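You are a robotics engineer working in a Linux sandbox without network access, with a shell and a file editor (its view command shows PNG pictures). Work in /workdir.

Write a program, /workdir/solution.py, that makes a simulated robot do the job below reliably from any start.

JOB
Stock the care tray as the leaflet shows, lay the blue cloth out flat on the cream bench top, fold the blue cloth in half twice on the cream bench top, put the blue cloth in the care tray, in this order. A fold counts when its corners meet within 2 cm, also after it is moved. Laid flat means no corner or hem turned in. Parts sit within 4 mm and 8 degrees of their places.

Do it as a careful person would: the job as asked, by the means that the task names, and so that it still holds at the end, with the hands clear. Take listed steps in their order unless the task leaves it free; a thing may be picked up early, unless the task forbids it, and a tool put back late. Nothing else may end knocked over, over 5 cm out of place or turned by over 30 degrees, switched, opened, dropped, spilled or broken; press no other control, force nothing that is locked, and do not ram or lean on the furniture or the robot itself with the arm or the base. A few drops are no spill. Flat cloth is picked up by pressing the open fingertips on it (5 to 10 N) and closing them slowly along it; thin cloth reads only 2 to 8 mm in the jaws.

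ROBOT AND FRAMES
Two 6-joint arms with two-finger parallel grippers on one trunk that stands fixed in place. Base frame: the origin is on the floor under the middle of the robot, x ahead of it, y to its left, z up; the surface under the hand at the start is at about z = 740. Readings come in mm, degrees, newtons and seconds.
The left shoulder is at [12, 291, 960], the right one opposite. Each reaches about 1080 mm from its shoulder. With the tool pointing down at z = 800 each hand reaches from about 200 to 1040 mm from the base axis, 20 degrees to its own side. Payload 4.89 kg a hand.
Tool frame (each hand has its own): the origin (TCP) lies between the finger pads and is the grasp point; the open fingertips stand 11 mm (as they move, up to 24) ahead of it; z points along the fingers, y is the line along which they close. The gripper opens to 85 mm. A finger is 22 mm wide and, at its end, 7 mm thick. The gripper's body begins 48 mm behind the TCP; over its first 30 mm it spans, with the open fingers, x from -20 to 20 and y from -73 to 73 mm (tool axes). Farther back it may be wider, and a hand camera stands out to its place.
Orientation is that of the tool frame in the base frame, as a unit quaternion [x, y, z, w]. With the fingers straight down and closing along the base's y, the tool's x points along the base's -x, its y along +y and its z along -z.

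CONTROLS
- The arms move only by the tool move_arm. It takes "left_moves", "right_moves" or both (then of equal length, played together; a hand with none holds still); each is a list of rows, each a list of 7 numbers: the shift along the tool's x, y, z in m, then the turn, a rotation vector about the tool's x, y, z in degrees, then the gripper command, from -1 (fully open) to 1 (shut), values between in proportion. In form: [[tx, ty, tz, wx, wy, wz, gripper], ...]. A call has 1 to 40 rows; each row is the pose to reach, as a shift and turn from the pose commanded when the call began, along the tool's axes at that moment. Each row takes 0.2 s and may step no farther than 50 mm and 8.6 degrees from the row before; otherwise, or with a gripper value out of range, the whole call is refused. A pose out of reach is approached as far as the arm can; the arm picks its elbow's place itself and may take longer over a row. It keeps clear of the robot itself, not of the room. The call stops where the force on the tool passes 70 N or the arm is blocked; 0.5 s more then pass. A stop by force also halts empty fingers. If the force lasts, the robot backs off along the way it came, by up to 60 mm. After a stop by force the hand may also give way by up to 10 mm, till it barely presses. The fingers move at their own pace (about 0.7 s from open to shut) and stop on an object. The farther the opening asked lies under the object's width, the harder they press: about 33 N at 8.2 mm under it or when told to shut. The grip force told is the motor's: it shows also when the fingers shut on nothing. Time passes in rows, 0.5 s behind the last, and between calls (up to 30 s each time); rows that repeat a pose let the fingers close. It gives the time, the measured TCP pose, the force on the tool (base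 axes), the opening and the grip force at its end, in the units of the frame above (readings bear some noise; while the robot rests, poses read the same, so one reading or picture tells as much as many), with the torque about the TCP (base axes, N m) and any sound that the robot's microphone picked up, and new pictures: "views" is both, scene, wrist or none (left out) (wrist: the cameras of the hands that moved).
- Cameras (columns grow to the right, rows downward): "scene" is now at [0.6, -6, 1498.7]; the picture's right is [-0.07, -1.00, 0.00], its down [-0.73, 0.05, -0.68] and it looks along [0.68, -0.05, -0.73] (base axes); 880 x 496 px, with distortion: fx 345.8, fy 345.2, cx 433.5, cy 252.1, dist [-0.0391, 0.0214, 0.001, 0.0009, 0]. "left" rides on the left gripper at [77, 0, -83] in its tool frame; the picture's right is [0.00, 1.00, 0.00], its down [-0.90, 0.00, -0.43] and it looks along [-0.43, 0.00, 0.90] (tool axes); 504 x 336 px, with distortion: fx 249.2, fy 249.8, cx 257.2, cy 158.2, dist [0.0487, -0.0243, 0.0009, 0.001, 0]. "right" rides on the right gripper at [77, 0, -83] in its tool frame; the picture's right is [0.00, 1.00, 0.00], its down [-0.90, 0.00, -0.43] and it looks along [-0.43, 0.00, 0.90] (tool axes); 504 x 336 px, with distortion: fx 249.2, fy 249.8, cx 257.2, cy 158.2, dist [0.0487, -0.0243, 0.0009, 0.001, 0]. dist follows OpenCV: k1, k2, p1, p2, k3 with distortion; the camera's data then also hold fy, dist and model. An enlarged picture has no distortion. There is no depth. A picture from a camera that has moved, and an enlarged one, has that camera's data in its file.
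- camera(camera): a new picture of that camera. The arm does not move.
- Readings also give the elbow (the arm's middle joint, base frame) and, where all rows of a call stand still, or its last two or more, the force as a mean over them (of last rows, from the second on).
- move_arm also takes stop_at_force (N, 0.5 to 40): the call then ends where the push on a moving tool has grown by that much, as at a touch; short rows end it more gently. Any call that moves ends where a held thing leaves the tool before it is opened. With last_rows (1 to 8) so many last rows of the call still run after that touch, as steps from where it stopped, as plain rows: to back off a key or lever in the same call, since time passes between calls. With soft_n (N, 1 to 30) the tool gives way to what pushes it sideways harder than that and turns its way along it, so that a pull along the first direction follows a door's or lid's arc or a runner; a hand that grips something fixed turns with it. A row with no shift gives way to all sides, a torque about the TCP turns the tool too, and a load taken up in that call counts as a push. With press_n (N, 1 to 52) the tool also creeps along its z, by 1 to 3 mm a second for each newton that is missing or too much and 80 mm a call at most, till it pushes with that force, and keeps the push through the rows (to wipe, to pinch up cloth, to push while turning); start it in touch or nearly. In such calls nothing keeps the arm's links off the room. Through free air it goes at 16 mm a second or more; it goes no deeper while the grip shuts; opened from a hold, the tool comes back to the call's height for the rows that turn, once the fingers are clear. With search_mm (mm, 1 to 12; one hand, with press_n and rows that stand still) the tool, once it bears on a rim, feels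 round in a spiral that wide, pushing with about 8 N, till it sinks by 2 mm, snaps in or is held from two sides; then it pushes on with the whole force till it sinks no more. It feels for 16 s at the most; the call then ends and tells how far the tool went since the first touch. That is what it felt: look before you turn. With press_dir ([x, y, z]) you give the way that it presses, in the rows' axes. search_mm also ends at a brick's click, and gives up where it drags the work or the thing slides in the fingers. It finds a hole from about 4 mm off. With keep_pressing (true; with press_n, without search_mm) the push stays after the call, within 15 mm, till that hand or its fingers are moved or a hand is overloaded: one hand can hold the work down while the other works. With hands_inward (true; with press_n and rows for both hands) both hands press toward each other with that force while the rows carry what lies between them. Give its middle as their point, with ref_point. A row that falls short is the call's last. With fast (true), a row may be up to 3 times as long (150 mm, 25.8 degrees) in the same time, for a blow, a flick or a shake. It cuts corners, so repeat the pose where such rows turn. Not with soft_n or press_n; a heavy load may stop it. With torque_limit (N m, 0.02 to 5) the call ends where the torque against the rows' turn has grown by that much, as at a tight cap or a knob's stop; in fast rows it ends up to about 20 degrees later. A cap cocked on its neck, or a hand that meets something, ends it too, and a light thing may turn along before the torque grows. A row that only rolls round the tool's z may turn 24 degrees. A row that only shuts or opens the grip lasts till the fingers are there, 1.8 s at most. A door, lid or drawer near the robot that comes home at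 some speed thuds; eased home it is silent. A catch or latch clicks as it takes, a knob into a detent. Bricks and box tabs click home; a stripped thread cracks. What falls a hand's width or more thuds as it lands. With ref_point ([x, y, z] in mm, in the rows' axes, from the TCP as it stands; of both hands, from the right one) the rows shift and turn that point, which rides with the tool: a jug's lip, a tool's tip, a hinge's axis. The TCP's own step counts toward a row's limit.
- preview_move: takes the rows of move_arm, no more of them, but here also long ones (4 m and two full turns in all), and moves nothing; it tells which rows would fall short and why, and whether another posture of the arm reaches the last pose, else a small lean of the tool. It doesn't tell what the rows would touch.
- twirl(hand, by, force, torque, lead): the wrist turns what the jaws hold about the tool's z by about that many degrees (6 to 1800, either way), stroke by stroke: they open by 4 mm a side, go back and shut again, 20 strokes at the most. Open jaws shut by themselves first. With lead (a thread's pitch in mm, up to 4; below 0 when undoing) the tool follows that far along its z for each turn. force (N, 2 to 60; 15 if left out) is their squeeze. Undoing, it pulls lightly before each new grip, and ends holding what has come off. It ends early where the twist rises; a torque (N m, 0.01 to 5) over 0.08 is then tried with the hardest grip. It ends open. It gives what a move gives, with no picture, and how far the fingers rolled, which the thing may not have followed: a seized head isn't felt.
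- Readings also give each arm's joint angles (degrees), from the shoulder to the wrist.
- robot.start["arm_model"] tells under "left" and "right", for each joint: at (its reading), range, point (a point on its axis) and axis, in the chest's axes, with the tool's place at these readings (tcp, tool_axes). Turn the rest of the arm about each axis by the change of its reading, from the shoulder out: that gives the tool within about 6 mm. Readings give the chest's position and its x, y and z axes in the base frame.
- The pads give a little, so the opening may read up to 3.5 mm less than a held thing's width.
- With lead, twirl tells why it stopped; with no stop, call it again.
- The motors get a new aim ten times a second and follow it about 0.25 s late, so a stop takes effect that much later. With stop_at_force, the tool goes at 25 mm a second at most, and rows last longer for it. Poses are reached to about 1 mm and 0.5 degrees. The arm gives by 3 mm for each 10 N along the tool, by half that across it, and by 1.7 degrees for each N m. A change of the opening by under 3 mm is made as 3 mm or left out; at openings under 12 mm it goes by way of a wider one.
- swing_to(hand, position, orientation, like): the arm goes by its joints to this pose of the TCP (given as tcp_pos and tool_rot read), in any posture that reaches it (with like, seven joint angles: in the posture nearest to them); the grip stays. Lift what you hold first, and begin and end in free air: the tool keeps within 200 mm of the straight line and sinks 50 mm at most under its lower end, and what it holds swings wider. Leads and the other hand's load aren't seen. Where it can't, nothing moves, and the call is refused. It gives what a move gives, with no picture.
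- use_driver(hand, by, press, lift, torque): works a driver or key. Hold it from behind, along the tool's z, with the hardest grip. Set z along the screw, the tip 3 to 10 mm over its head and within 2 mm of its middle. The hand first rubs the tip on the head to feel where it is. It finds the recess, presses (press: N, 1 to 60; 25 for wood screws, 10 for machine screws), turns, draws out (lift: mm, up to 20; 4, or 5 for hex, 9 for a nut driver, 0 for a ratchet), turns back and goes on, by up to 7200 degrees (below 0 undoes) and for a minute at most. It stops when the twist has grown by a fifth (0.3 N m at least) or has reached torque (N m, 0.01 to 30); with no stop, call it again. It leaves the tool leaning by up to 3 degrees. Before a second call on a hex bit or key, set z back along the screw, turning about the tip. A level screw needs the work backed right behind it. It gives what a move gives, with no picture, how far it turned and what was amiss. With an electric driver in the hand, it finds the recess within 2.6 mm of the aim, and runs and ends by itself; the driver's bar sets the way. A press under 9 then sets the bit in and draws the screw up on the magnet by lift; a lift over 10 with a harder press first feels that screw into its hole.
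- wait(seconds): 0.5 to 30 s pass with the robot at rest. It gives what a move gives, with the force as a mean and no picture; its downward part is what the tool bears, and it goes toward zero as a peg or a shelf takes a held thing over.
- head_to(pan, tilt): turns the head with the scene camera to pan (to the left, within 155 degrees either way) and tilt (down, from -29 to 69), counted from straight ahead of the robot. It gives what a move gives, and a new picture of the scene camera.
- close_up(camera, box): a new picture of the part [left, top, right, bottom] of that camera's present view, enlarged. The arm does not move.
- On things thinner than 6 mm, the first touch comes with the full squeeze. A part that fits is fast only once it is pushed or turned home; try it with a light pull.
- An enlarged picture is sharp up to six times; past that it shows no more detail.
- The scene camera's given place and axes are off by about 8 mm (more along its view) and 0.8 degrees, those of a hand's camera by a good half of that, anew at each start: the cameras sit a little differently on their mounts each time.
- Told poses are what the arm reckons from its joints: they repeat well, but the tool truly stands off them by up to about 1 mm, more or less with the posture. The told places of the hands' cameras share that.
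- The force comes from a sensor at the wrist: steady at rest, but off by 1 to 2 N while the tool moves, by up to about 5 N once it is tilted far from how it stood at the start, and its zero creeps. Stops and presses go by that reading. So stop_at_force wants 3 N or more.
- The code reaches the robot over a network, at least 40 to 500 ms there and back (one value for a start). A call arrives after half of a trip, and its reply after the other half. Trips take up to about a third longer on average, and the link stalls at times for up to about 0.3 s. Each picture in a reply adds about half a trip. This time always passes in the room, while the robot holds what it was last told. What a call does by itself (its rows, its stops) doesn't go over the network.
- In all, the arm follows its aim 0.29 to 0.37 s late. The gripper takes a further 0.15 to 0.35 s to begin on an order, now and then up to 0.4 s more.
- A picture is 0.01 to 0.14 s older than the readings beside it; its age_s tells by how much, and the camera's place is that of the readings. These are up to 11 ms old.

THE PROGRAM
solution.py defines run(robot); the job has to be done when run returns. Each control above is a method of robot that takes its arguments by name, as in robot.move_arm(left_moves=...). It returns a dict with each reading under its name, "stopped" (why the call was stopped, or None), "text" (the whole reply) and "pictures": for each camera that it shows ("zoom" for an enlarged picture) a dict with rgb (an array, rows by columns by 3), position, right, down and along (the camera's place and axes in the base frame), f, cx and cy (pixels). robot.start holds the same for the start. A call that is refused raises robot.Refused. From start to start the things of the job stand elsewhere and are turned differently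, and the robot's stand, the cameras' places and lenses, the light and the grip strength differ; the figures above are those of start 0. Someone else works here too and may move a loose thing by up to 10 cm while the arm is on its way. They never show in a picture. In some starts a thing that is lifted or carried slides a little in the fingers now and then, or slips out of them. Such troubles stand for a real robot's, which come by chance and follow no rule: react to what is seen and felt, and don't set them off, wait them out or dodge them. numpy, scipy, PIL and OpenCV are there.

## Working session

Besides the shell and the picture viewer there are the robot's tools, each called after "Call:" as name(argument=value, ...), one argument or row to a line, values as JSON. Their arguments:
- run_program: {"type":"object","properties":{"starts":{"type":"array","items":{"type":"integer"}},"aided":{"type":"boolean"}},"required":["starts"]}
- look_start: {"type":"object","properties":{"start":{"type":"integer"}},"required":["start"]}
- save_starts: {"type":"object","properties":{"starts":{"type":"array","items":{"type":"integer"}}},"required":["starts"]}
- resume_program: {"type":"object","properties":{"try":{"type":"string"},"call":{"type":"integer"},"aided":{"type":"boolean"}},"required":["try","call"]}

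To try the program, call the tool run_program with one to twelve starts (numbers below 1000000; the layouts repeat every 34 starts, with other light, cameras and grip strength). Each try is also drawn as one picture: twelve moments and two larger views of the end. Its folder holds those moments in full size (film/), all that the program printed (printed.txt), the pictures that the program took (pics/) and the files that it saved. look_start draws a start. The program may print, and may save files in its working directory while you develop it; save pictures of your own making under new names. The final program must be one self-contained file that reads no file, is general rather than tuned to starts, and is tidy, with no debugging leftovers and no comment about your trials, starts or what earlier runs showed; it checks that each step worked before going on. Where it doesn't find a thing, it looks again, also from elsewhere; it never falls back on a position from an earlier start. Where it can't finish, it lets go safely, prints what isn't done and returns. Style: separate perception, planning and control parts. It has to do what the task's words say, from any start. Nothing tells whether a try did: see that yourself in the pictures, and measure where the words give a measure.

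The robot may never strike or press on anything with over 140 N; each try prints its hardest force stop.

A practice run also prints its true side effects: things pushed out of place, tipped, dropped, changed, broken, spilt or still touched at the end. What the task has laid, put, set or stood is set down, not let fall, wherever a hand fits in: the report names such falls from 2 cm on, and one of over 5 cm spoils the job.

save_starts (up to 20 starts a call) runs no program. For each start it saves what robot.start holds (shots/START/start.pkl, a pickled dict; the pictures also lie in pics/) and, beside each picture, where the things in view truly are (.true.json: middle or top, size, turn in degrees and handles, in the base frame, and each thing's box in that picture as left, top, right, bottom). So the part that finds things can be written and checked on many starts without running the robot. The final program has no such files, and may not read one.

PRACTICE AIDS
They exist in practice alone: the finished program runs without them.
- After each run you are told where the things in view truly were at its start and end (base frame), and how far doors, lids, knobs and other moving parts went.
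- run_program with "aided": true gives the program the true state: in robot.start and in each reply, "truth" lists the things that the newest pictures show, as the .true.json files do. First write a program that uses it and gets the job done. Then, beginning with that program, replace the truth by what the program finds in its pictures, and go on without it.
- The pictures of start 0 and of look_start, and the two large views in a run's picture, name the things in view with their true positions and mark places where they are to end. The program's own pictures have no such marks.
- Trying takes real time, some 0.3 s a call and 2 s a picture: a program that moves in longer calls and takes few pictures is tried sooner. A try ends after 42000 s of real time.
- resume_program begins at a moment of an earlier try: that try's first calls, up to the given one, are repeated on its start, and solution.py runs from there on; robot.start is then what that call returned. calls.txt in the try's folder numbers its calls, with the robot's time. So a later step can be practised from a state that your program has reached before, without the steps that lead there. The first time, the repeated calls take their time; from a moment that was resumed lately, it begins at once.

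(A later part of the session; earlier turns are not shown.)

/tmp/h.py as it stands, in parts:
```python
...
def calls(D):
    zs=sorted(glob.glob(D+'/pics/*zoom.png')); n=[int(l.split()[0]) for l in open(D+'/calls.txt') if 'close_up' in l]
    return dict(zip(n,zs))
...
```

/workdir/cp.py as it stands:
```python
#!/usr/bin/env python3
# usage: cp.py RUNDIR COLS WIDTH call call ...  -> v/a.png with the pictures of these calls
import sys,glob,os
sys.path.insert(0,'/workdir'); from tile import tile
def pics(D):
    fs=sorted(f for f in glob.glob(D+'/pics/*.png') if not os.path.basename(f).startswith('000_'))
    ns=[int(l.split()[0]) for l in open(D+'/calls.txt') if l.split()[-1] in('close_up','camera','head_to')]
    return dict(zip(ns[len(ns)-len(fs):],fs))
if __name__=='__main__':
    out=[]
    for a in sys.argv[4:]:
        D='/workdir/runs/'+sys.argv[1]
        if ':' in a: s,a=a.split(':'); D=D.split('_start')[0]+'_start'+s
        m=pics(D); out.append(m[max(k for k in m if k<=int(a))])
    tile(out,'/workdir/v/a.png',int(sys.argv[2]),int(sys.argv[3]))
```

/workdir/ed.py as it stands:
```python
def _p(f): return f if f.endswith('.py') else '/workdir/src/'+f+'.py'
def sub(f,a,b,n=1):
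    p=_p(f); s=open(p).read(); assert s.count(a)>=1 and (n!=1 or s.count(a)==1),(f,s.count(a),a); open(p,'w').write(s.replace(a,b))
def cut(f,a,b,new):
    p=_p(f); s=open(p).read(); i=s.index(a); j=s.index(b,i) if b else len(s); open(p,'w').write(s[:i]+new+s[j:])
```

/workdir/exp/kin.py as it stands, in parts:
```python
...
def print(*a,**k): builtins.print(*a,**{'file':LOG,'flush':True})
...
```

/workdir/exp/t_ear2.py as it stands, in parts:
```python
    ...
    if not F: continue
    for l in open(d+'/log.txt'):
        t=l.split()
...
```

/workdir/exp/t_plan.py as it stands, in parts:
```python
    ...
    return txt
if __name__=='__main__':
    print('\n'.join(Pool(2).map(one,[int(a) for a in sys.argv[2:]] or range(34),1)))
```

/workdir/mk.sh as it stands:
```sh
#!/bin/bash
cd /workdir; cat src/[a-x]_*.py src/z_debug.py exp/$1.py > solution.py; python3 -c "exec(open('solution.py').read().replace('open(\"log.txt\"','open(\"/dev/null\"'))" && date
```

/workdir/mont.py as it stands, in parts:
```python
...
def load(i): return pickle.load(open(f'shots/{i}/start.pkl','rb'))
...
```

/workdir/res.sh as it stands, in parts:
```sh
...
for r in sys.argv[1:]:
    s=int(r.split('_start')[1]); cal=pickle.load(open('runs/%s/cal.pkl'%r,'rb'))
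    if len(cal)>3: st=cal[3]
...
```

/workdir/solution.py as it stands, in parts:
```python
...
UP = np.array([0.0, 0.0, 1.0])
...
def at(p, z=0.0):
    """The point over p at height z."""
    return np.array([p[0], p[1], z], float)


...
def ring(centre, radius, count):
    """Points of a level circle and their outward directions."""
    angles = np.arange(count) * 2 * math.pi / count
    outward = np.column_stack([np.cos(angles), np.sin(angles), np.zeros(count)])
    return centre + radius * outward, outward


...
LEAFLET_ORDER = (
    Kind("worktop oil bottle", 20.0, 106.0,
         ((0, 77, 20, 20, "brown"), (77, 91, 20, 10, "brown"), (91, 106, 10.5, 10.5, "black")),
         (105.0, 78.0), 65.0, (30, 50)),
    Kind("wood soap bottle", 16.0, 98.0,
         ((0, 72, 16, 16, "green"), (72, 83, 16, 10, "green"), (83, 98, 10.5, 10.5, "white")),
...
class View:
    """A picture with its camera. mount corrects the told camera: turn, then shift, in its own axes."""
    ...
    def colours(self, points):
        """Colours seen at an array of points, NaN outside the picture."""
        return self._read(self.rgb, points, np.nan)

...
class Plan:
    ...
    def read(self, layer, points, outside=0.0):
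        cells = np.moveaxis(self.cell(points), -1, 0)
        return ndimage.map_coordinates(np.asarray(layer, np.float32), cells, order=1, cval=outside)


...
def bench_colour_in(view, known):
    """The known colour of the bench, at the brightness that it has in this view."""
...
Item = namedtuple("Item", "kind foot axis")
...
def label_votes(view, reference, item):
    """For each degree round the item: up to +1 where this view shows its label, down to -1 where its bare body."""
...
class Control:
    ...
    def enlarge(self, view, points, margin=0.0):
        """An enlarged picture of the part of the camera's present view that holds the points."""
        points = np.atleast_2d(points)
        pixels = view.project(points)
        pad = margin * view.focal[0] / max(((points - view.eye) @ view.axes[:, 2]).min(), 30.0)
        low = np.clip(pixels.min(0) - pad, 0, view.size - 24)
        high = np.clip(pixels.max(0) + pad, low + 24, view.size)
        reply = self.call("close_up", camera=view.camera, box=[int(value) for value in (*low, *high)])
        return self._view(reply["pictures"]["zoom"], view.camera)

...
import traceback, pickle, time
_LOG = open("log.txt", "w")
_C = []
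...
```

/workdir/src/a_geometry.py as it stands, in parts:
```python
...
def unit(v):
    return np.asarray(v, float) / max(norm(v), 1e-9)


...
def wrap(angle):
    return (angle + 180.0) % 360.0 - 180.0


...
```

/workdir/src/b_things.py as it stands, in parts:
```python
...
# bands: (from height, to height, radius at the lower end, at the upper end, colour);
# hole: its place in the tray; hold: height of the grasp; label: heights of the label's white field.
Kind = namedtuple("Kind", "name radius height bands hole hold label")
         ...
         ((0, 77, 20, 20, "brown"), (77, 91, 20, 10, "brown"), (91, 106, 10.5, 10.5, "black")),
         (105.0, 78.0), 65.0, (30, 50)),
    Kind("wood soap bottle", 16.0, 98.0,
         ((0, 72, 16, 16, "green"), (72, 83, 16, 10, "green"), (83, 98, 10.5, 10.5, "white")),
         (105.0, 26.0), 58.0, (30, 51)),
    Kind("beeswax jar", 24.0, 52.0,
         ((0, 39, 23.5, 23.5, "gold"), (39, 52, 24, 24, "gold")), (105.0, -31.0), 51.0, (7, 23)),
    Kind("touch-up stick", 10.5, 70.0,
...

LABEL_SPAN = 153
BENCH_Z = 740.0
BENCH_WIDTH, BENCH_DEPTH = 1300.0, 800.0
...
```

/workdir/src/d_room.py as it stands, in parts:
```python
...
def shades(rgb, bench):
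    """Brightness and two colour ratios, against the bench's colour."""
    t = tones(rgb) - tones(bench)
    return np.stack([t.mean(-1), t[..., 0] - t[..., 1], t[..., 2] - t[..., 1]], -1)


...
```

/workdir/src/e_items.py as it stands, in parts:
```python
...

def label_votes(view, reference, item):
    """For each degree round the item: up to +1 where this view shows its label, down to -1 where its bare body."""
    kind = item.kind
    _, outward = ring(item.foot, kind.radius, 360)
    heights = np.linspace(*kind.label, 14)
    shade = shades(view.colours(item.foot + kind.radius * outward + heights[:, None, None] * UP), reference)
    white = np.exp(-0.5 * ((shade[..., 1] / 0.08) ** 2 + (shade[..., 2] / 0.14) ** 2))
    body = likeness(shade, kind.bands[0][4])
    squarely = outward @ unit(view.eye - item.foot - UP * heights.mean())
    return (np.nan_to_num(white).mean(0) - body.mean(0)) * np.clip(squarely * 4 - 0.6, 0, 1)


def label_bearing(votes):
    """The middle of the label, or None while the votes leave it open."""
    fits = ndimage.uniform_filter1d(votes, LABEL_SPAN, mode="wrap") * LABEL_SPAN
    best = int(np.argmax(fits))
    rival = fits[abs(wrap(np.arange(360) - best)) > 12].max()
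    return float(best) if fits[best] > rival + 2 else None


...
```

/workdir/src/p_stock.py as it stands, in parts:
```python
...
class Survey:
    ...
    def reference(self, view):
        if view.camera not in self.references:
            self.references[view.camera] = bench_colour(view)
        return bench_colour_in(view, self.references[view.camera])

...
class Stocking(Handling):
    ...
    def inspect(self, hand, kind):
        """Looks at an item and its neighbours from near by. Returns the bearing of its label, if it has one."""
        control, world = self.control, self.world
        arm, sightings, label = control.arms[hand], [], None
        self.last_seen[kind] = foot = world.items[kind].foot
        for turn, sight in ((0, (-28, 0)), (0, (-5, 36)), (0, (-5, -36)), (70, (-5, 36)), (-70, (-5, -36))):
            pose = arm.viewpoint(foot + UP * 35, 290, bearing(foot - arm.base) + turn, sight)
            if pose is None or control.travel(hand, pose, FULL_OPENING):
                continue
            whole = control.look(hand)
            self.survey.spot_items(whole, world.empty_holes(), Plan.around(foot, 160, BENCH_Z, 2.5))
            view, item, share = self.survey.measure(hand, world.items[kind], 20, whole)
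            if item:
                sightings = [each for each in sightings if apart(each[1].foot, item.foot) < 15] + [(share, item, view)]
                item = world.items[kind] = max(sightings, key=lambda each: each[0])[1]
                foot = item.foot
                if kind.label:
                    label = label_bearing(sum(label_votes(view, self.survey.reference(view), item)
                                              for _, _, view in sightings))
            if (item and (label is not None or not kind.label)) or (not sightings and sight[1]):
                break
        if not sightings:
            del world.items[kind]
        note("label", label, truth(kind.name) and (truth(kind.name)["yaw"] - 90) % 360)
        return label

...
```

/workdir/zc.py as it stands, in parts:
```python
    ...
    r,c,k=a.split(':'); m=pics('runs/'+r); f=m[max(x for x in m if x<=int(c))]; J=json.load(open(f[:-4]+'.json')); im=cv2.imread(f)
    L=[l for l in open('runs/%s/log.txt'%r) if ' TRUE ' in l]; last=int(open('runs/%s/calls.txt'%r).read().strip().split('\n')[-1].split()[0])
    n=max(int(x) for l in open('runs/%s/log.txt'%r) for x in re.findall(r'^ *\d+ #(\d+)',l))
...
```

View /workdir/v/a.png

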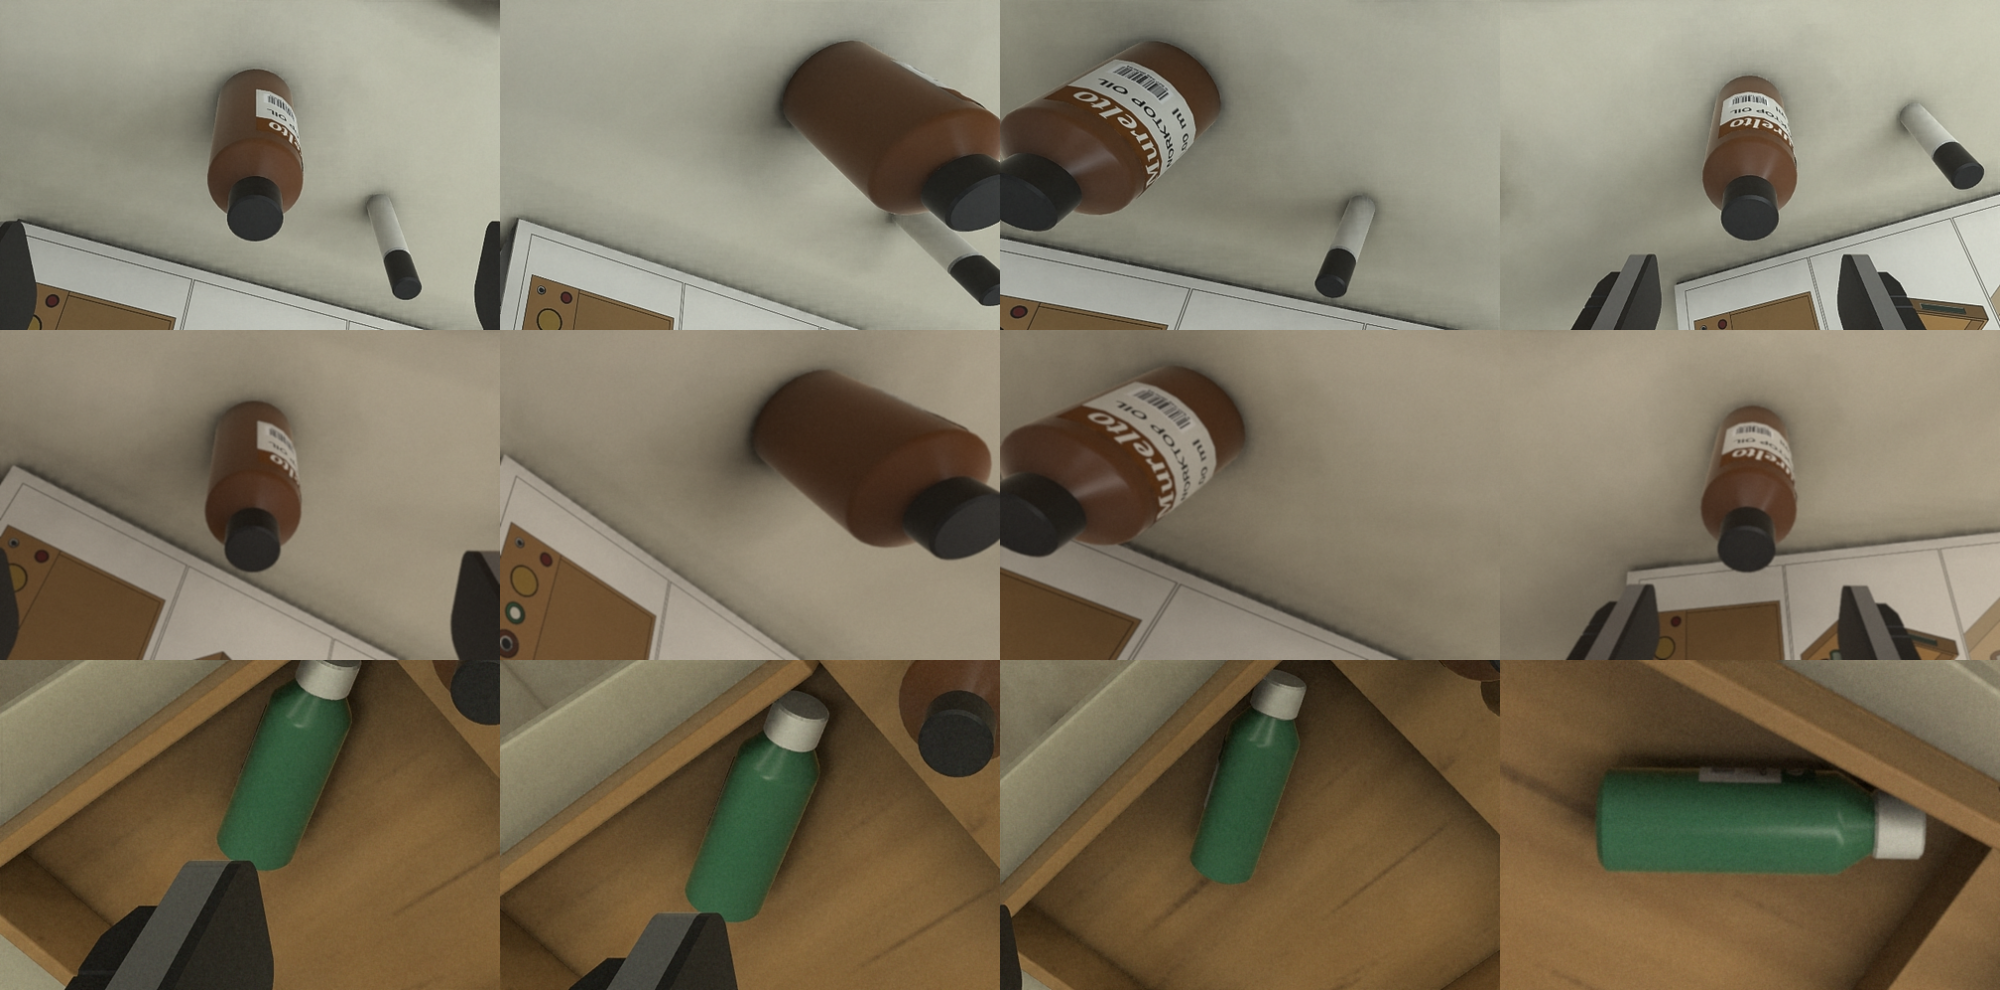

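```bash
cd /workdir && cat p.py | head -30; cat > exp/t_label.py <<'E'
import glob,json,pickle,re,sys
exec(open('solution.py').read().replace('open("log.txt"','open("/dev/null"'))
def zoom(run,call,mounts):
    z=sorted(glob.glob(run+'/pics/*zoom.png')); n=[l.split()[0] for l in open(run+'/calls.txt') if 'close_up' in l]
    f=z[n.index(str(call))]; k=int(f.split('/')[-1][:3])
    while True:
        k-=1; g=glob.glob(run+'/pics/%03d_*.png'%k)
        if g and 'zoom' not in g[0]: cam=g[0].split('_')[-1][:-4]; break
    d=json.load(open(f[:-4]+'.json')); d['rgb']=cv2.imread(f)[...,::-1]
    return View(d,cam,mounts[cam])
def cases(pat):
    for run in sorted(glob.glob(pat)):
        try: cal=pickle.load(open(run+'/cal.pkl','rb')); L=open(run+'/log.txt').read().split('\n')
        except Exception: continue
        if not any('leaflet' in l for l in L): continue
        ms=[]
        for l in L:
            m=re.match(r' *\d+ #(\d+) measure (.*?) ([\d.]+) \(\[(.*?)\]',l)
            if m: ms.append((int(m[1]),m[2],float(m[3]),np.array(eval(m[4]))))
            elif 'grip' in l: ms=[]
            m=re.match(r' *\d+ #(\d+) label ([\d.]+) ([\d.]+)',l)
            if m and ms:
                kind=[k for k in LEAFLET_ORDER if k.name==ms[-1][1]][0]
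                try: views=[(zoom(run,c,cal[0]),s,Item(kind,at(p,740),UP)) for c,n,s,p in ms if n==kind.name]
                except Exception as e: continue
                yield run,kind,views,cal[1],float(m[2]),float(m[3]); ms=[]
if __name__=='__main__':
  ims=[]
  for run,kind,views,refs,got,true in cases('runs/059_start2[89]'):
    if 'oil' not in kind.name: continue
    item=max(views,key=lambda v:v[1])[2]
    for v,s,it in views:
        ref=bench_colour_in(v,refs[v.camera]); V=np.roll(label_votes(v,ref,item),180-int(true))
        _, outward = ring(item.foot, kind.radius, 360); hs=np.arange(70,15,-0.5)
        im=np.nan_to_num(np.roll(v.colours(item.foot+kind.radius*outward+hs[:,None,None]*UP),180-int(true),1))[...,::-1].astype(np.uint8).copy()
        im=cv2.resize(im,None,fx=2,fy=2)
        cv2.polylines(im,[np.c_[np.arange(360)*2,110-V*100].astype(np.int32)],False,(0,255,0))
        for h in kind.label: cv2.line(im,(0,(70-h)*4),(720,(70-h)*4),(255,0,0))
        for a in (-76.5,76.5): cv2.line(im,(int(360+2*a),0),(int(360+2*a),220),(0,0,255))
        ims.append(im)
  cv2.imwrite('v/a.png',np.hstack([np.vstack(ims[:3]),np.vstack(ims[3:])]))
E
python3 exp/t_label.py
```

```text
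import sys; sys.path.insert(0,'/workdir')
from cp import pics; from tile import tile
out=[]
for a in sys.argv[3:]:
    import glob
    r,c=a.split(':'); m=pics(glob.glob('/workdir/runs/'+r+'*')[0])
    for c in c.split(','): out.append(m[max(k for k in m if k<=int(c))])
tile(out,'/workdir/v/a.png',int(sys.argv[1]),int(sys.argv[2]))
```

View /workdir/v/a.png

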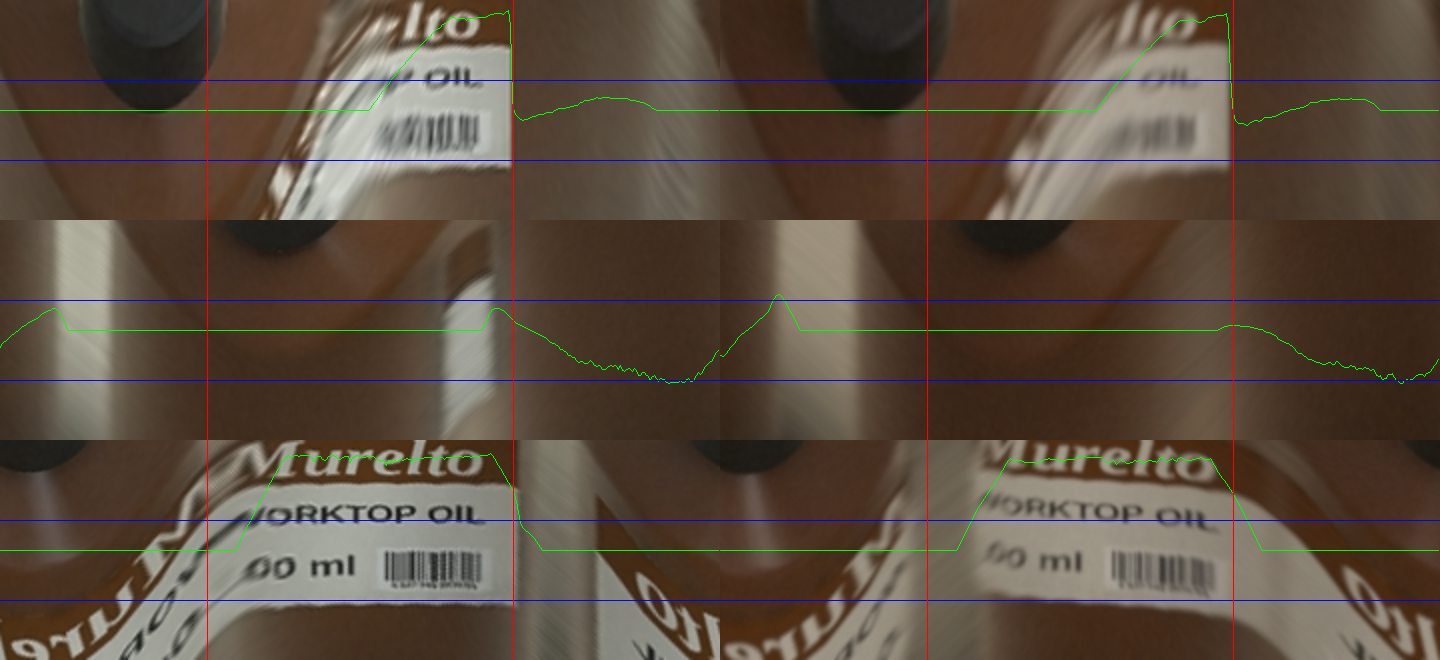

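```bash
cd /workdir && cat > exp/t_label2.py <<'E'
exec(open('exp/t_label.py').read().split("if __name__")[0])
def votes2(view, reference, item, thr=-0.62):
    kind = item.kind
    _, outward = ring(item.foot, kind.radius, 360)
    heights = np.linspace(*kind.label, 14)
    shade = shades(view.colours(item.foot + kind.radius * outward + heights[:, None, None] * UP), reference)
    white = np.exp(-0.5 * ((shade[..., 1] / 0.08) ** 2 + (shade[..., 2] / 0.14) ** 2)) * np.clip((shade[..., 0] - thr) * 5 + 0.5, 0, 1)
    squarely = outward @ unit(view.eye - item.foot - UP * heights.mean())
    return (2 * np.percentile(np.nan_to_num(white), 85, axis=0) - 1) * np.clip(squarely * 4 - 0.6, 0, 1), shade, squarely
C=list(cases('runs/0*'))
print(len(C))
st={}
for thr in (-0.5,-0.62,-0.75):
  out=[]
  for run,kind,views,refs,got,true in C:
    if abs(wrap(got-true))>100: continue
    for n in range(1,len(views)+1):
        item=max(views[:n],key=lambda v:v[1])[2]; tot=0
        for v,s,it in views[:n]:
            V,sh,sq=votes2(v,bench_colour_in(v,refs[v.camera]),item,thr); tot=tot+V
            if n==len(views) and thr==-0.5:
                d=abs(wrap(np.arange(360)-true)); b=np.percentile(sh[...,0],85,axis=0)
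                for key,m in (('in',(d<68)&(sq>.3)),('out',(d>85)&(sq>.3))): st.setdefault((kind.name,key),[]).extend(b[m])
        l=label_bearing(tot)
        if l is not None: break
    out.append('%s%s/%d%s'%(kind.name[2],'-' if l is None else '%+d'%wrap(l-true),n,'' if n==len(views) else '<'))
  print(thr,' '.join(out))
for k,v in st.items(): print(k,np.nanpercentile(v,(0.5,5,50,95,99.5)).round(2))
E
python3 exp/t_label2.py
```

```text
112
-0.5 r+0/2 o-1/2 e-3/1 r-3/2 o+1/1 e-2/2 r-1/1 o-1/2 e-3/1 r-4/2 o+0/1 e-4/1 r-1/1 o-4/1< e+0/1 r-1/2 o+2/1< e+4/1 r-3/2 o+1/2 e+2/2 r-2/2 o-2/2 e-3/1 r-3/1< o-1/1 e-2/1 r+2/1< o+2/1 o+2/1< e+4/1 r+3/2 o+1/2 e-1/3 r+2/1< r+1/1< o-2/1< e-2/1 r+0/2 o+0/1 e+3/2 r-2/1< o-3/1 e-3/2 r-1/2< o-3/2 e-2/1 r-2/1< o-2/1 e+3/1 r+1/2 o+0/1 e+4/1 r-1/2 o-2/1 e-3/2 r+1/1 o+2/2 e-1/1 r+2/1< o+0/2 e-5/1 r+0/2 o-3/1< e+0/1 r+0/2 o-4/1 e-2/1 e-2/1< r-2/1 o-1/1 e-4/1< r+1/2 o+0/1 o-1/1< e+5/2 r+0/2 o+0/1 e+2/2 r-4/1< o-2/1 e+3/1 r+0/2 o+0/1 e+4/1 r-1/2 o-2/1 e-2/2 r+1/1< o+0/2 e-5/1 r+1/2 o-3/1< e+0/1 r-2/1< o+1/2 e+0/1< r+1/2 r+0/1< o-2/1 e+3/1 e+3/1< e+2/1< r+1/2 o-2/1 e-1/1< r-1/1< o+2/1 e-1/1< r-2/1< o-4/1 e-3/2
-0.62 r+0/2 o-1/2 e-3/1 r-3/2 o+1/1 e-2/2 r-1/1 o-1/2 e-3/1 r-3/2 o+0/1 e-4/1 r-1/1 o-4/1< e+0/1 r-1/2 o+3/1< e+4/1 r-3/2 o+1/2 e+2/2 r-3/2 o-2/2 e-3/1 r-3/1< o-1/1 e-2/1 r+1/1< o+2/1 o+2/1< e+4/1 r+2/2 o-1/2 e-1/3 r+1/1< r+1/1< o-2/1< e-2/1 r+0/2 o+0/1 e+3/2 r-2/1< o-3/1 e-3/2 r-1/2< o-2/2 e-2/1 r-3/1< o-2/1 e+3/1 r+0/2 o+0/1 e+4/1 r-1/2 o-2/1 e-3/2 r+1/1 o+1/2 e-1/1 r+3/1< o+0/2 e-5/1 r+0/2 o-3/1< e+0/1 r+0/2 o-4/1 e-2/1 e-2/1< r-2/1 o-1/1 e-4/1< r+1/2 o+0/1 o-1/1< e+5/2 r+0/2 o+0/1 e+2/2 r-3/2 o-2/1 e+3/1 r-1/2 o+0/1 e+4/1 r-1/2 o-2/1 e-1/2 r+2/1< o+0/2 e-5/1 r+1/2 o-3/1< e+0/1 r-2/1< o+1/2 e+0/1< r+1/2 r+0/1< o-2/1 e+3/1 e+3/1< e+2/1<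 r+0/2 o-2/1 e-1/1< r-1/1< o+2/1 e-1/1< r-2/1< o-4/1 e-3/2
-0.75 r+0/2 o-1/2 e-3/1 r-2/2 o+1/1 e-2/2 r-1/1 o-2/2 e-3/1 r-3/2 o+0/1 e-4/1 r-1/1 o-4/1< e+0/1 r-2/2 o+4/1< e+4/1 r-3/2 o+1/2 e+2/2 r-3/2 o-2/2 e-3/1 r-3/1< o-1/1 e-2/1 r+1/1< o+2/1 o+2/1< e+4/1 r+2/2 o-2/2 e-1/3 r+1/1< r+1/1< o-2/1< e-2/1 r-1/2 o+0/1 e+3/2 r-2/1< o-3/1 e-3/2 r-1/2< o-2/2 e-2/1 r-3/1< o-2/1 e+3/1 r+0/2 o+0/1 e+4/1 r-2/2 o-2/1 e-3/2 r+0/1 o+1/2 e-1/1 r-4/2 o+0/2 e-5/1 r+0/2 o-3/1< e+0/1 r+0/2 o-4/1 e-2/1 e-2/1< r-2/1 o-1/1 e-4/1< r+1/2 o+0/1 o-1/1< e+5/2 r+0/2 o+0/1 e+2/2 r-3/2 o-2/1 e+3/1 r-1/2 o+0/1 e+4/1 r-1/2 o-2/1 e-1/2 r-3/2 o+0/2 e-5/1 r+1/2 o-3/1< e+0/1 r-2/1< o+0/2 e+0/1< r+1/2 r+0/1< o-2/1 e+3/1 e+3/1< e+2/1< r+0/2 o-2/1 e-1/1< r-1/1< o+2/1 e-1/1< r-2/1< o-4/1 e-3/2
('worktop oil bottle', 'in') [-0.3  -0.25 -0.16  0.15  0.2 ]
('worktop oil bottle', 'out') [-1.2  -1.16 -0.85 -0.63 -0.54]
('wood soap bottle', 'in') [-0.28 -0.22  0.    0.2   0.24]
('wood soap bottle', 'out') [-1.12 -0.99 -0.7  -0.5  -0.43]
('beeswax jar', 'in') [-0.47 -0.4  -0.14  0.09  0.15]
('beeswax jar', 'out') [-0.83 -0.8  -0.45 -0.31 -0.26]
```

```bash
cd /workdir && cat > exp/t_label3.py <<'E'
exec(open('exp/t_label2.py').read().split("st={}")[0])
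V=[]
for run,kind,views,refs,got,true in C:
    if abs(wrap(got-true))>100: continue
    V.append((kind,true,[sum(votes2(v,bench_colour_in(v,refs[v.camera]),max(views[:n],key=lambda v:v[1])[2])[0] for v,s,it in views[:n]) for n in range(1,len(views)+1)]))
for LABEL_SPAN in (145,147,149,151,153,155,157,159,161):
    E={}
    for kind,true,tots in V:
        l=next((x for x in map(label_bearing,tots) if x is not None),None)
        if l is not None: E.setdefault(kind.name,[]).append(wrap(l-true))
    print(LABEL_SPAN,[(k[-7:],len(e),round(np.mean(e),1),round(np.std(e),1),max(map(abs,e))) for k,e in E.items()])
E
python3 exp/t_label3.py | sed 's/np.float64//g'
```

```text
112
145 [(' bottle', 37, (-2.5), (3.5), 7.0), (' bottle', 37, (-1.6), (3.8), 8.0), ('wax jar', 38, (-0.1), (2.2), 5.0)]
147 [(' bottle', 37, (-2.0), (2.7), 6.0), (' bottle', 37, (-1.4), (2.9), 7.0), ('wax jar', 38, (-0.1), (1.7), 4.0)]
149 [(' bottle', 37, (-1.5), (2.1), 5.0), (' bottle', 37, (-1.2), (2.2), 6.0), ('wax jar', 38, (-0.2), (1.6), 3.0)]
151 [(' bottle', 37, (-1.1), (1.6), 4.0), (' bottle', 37, (-1.1), (1.8), 5.0), ('wax jar', 38, (-0.2), (2.1), 4.0)]
153 [(' bottle', 37, (-0.6), (1.6), 3.0), (' bottle', 37, (-0.9), (1.8), 4.0), ('wax jar', 38, (-0.3), (2.8), 5.0)]
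155 [(' bottle', 37, (-0.2), (2.0), 4.0), (' bottle', 37, (-0.7), (2.2), 5.0), ('wax jar', 38, (-0.3), (3.7), 6.0)]
157 [(' bottle', 37, (0.3), (2.7), 5.0), (' bottle', 37, (-0.5), (3.0), 6.0), ('wax jar', 38, (-0.5), (4.8), 7.0)]
159 [(' bottle', 37, (0.8), (3.5), 6.0), (' bottle', 37, (-0.4), (3.8), 7.0), ('wax jar', 38, (-0.6), (5.7), 8.0)]
161 [(' bottle', 37, (1.2), (4.3), 7.0), (' bottle', 37, (-0.2), (4.7), 8.0), ('wax jar', 38, (-0.6), (6.7), 9.0)]
```

```bash
cd /workdir && cat > /tmp/e.py <<'E'
from ed import *
sub('b_things',"65.0, (30, 50))","65.0, (30, 50, 153))")
sub('b_things',"58.0, (30, 51))","58.0, (30, 51, 153))")
sub('b_things',"51.0, (7, 23))","51.0, (7, 23, 149))")
sub('b_things',"LABEL_SPAN = 153\n","")
sub('b_things',"label: heights of the label's white field.","label: lower and upper end of its white field, and the angle that it spans.")
cut('e_items','def label_votes','    best = int(np.argmax(fits))','''def label_votes(view, reference, item):
    """For each degree round the item: up to +1 where this view shows its label, down to -1 where its bare body."""
    kind = item.kind
    _, outward = ring(item.foot, kind.radius, 360)
    heights = np.linspace(*kind.label[:2], 14)
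    shade = shades(view.colours(item.foot + kind.radius * outward + heights[:, None, None] * UP), reference)
    colourless = np.exp(-0.5 * ((shade[..., 1] / 0.08) ** 2 + (shade[..., 2] / 0.14) ** 2))
    white = np.nan_to_num(colourless * np.interp(shade[..., 0], (-0.72, -0.52), (0, 1)))
    squarely = outward @ unit(view.eye - item.foot - UP * heights.mean())
    return (2 * np.percentile(white, 85, axis=0) - 1) * np.clip(squarely * 4 - 0.6, 0, 1)


def label_bearing(kind, votes):
    """The middle of the label, or None while the votes leave it open."""
    fits = ndimage.convolve1d(votes, np.ones(kind.label[2]), mode="wrap")
''')
sub('p_stock','''label_bearing(sum(label_votes(view, self.survey.reference(view), item)
                                              for _, _, view in sightings))''','''label_bearing(kind, sum(label_votes(view, self.survey.reference(view), item)
                                                    for _, _, view in sightings))''')
E
python3 /tmp/e.py && ./mk.sh w1; for d in runs/*; do [ -f $d/log.txt ] && grep -q " grip " $d/log.txt && echo "${d#runs/} $(grep -c 'LOST' $d/log.txt) $(grep -c ' held ' $d/log.txt)"; done | awk '{split($1,a,"_start"); n[a[2]]++; l[a[2]]+=$2; h[a[2]]+=$3} END{for(k in n) printf "%s:%d/%d/%d ",k,n[k],l[k],h[k]}'; echo; grep -h -A8 "LOST [0-9]" runs/0*/log.txt | grep -E "LOST|search|righting" | cut -c1-150 | head -40
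```

```text
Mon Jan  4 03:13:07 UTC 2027
0:4/1/20 1:5/0/10 2:3/0/17 3:4/0/6 4:2/0/15 5:2/0/20 6:3/0/10 7:2/3/18 8:2/0/0 9:3/1/2 10:3/0/0 11:2/0/0 12:2/0/0 13:1/0/0 14:1/0/0 15:3/0/16 16:2/0/0 17:2/0/3 18:1/0/0 19:2/0/3 20:2/1/1 21:1/2/3 22:1/0/0 23:1/1/1 24:1/0/0 25:1/4/4 26:1/0/0 27:1/1/2 28:1/0/0 29:1/0/0 
  120 #102 LOST 23.2
  166 #130 LOST 36.8
  130 #101 LOST 21.3
  137 #105 search wood soap bottle 0.70 ([844.1,-504.9,740.] [0.,0.,1.])
  137 #106 search wood soap bottle 0.51 ([789.8,-485.2,756.] [1.,-0.3,0.])
  114 #90 LOST 31.5
  119 #94 search worktop oil bottle 0.34 ([772.5,-350.9,740.] [0.,0.,1.])
  119 #95 search worktop oil bottle 0.33 ([911.2,-333.7,760.] [-1.,-0.3,0.])
  167 #122 LOST 37.2
  172 #126 search beeswax jar 0.81 ([902.5,-558.2,740.] [0.,0.,1.])
  172 #127 search beeswax jar 0.86 ([866.9,-548.,764.] [1.,-0.3,0.])
  106 #92 LOST 22.9
  110 #96 search wood soap bottle 0.57 ([722.7,-408.4,740.] [0.,0.,1.])
  110 #97 search wood soap bottle 0.50 ([668.4,-388.8,756.] [1.,-0.3,0.])
  213 #181 LOST 5.60
  218 #185 search touch-up pen 0.54 ([841.5,-14.6,740.] [0.,0.,1.])
  218 #186 search touch-up pen 0.59 ([928.7,34.9,747.] [-0.9,-0.5,0.])
   95 #80 LOST 31.2
  102 #84 search worktop oil bottle 0.36 ([803.9,-336.4,740.] [0.,0.,1.])
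  102 #85 search worktop oil bottle 0.33 ([937.3,-288.9,760.] [-0.9,-0.5,0.])
  186 #166 LOST 36.3
  190 #170 search beeswax jar 0.77 ([762.9,-317.9,740.] [0.,0.,1.])
  190 #171 search beeswax jar 0.83 ([726.4,-317.9,764.] [1.,0.,0.])
  269 #243 LOST 4.70
  278 #248 search touch-up pen 0.40 ([840.1,-216.,740.] [0.,0.,1.])
  278 #249 search touch-up pen 0.47 ([707.1,-154.,753.] [0.,1.,0.])
  278 #250 righting (right [708.4,-85.,771.2] [-0.1,-0.8,-0.6] [684.4,-353.2,806.5] [0.6,0.1,-0.8])
  294 #263 LOST 5.50
  299 #267 search touch-up pen 0.43 ([831.2,-218.9,740.] [0.,0.,1.])
  299 #268 search touch-up pen 0.45 ([890.7,-147.9,747.] [-0.,-1.,0.])
  303 #271 search touch-up pen 0.31 ([949.3,-173.4,740.] [0.,0.,1.])
  303 #272 search touch-up pen 0.36 ([862.8,-202.4,747.] [-0.7,0.7,0.])
  115 #98 LOST 22.7
  124 #103 search wood soap bottle 0.69 ([603.3,-47.2,746.] [0.,0.,1.])
  124 #104 search wood soap bottle 0.78 ([582.3,-8.2,762.] [0.5,-0.9,0.])
```

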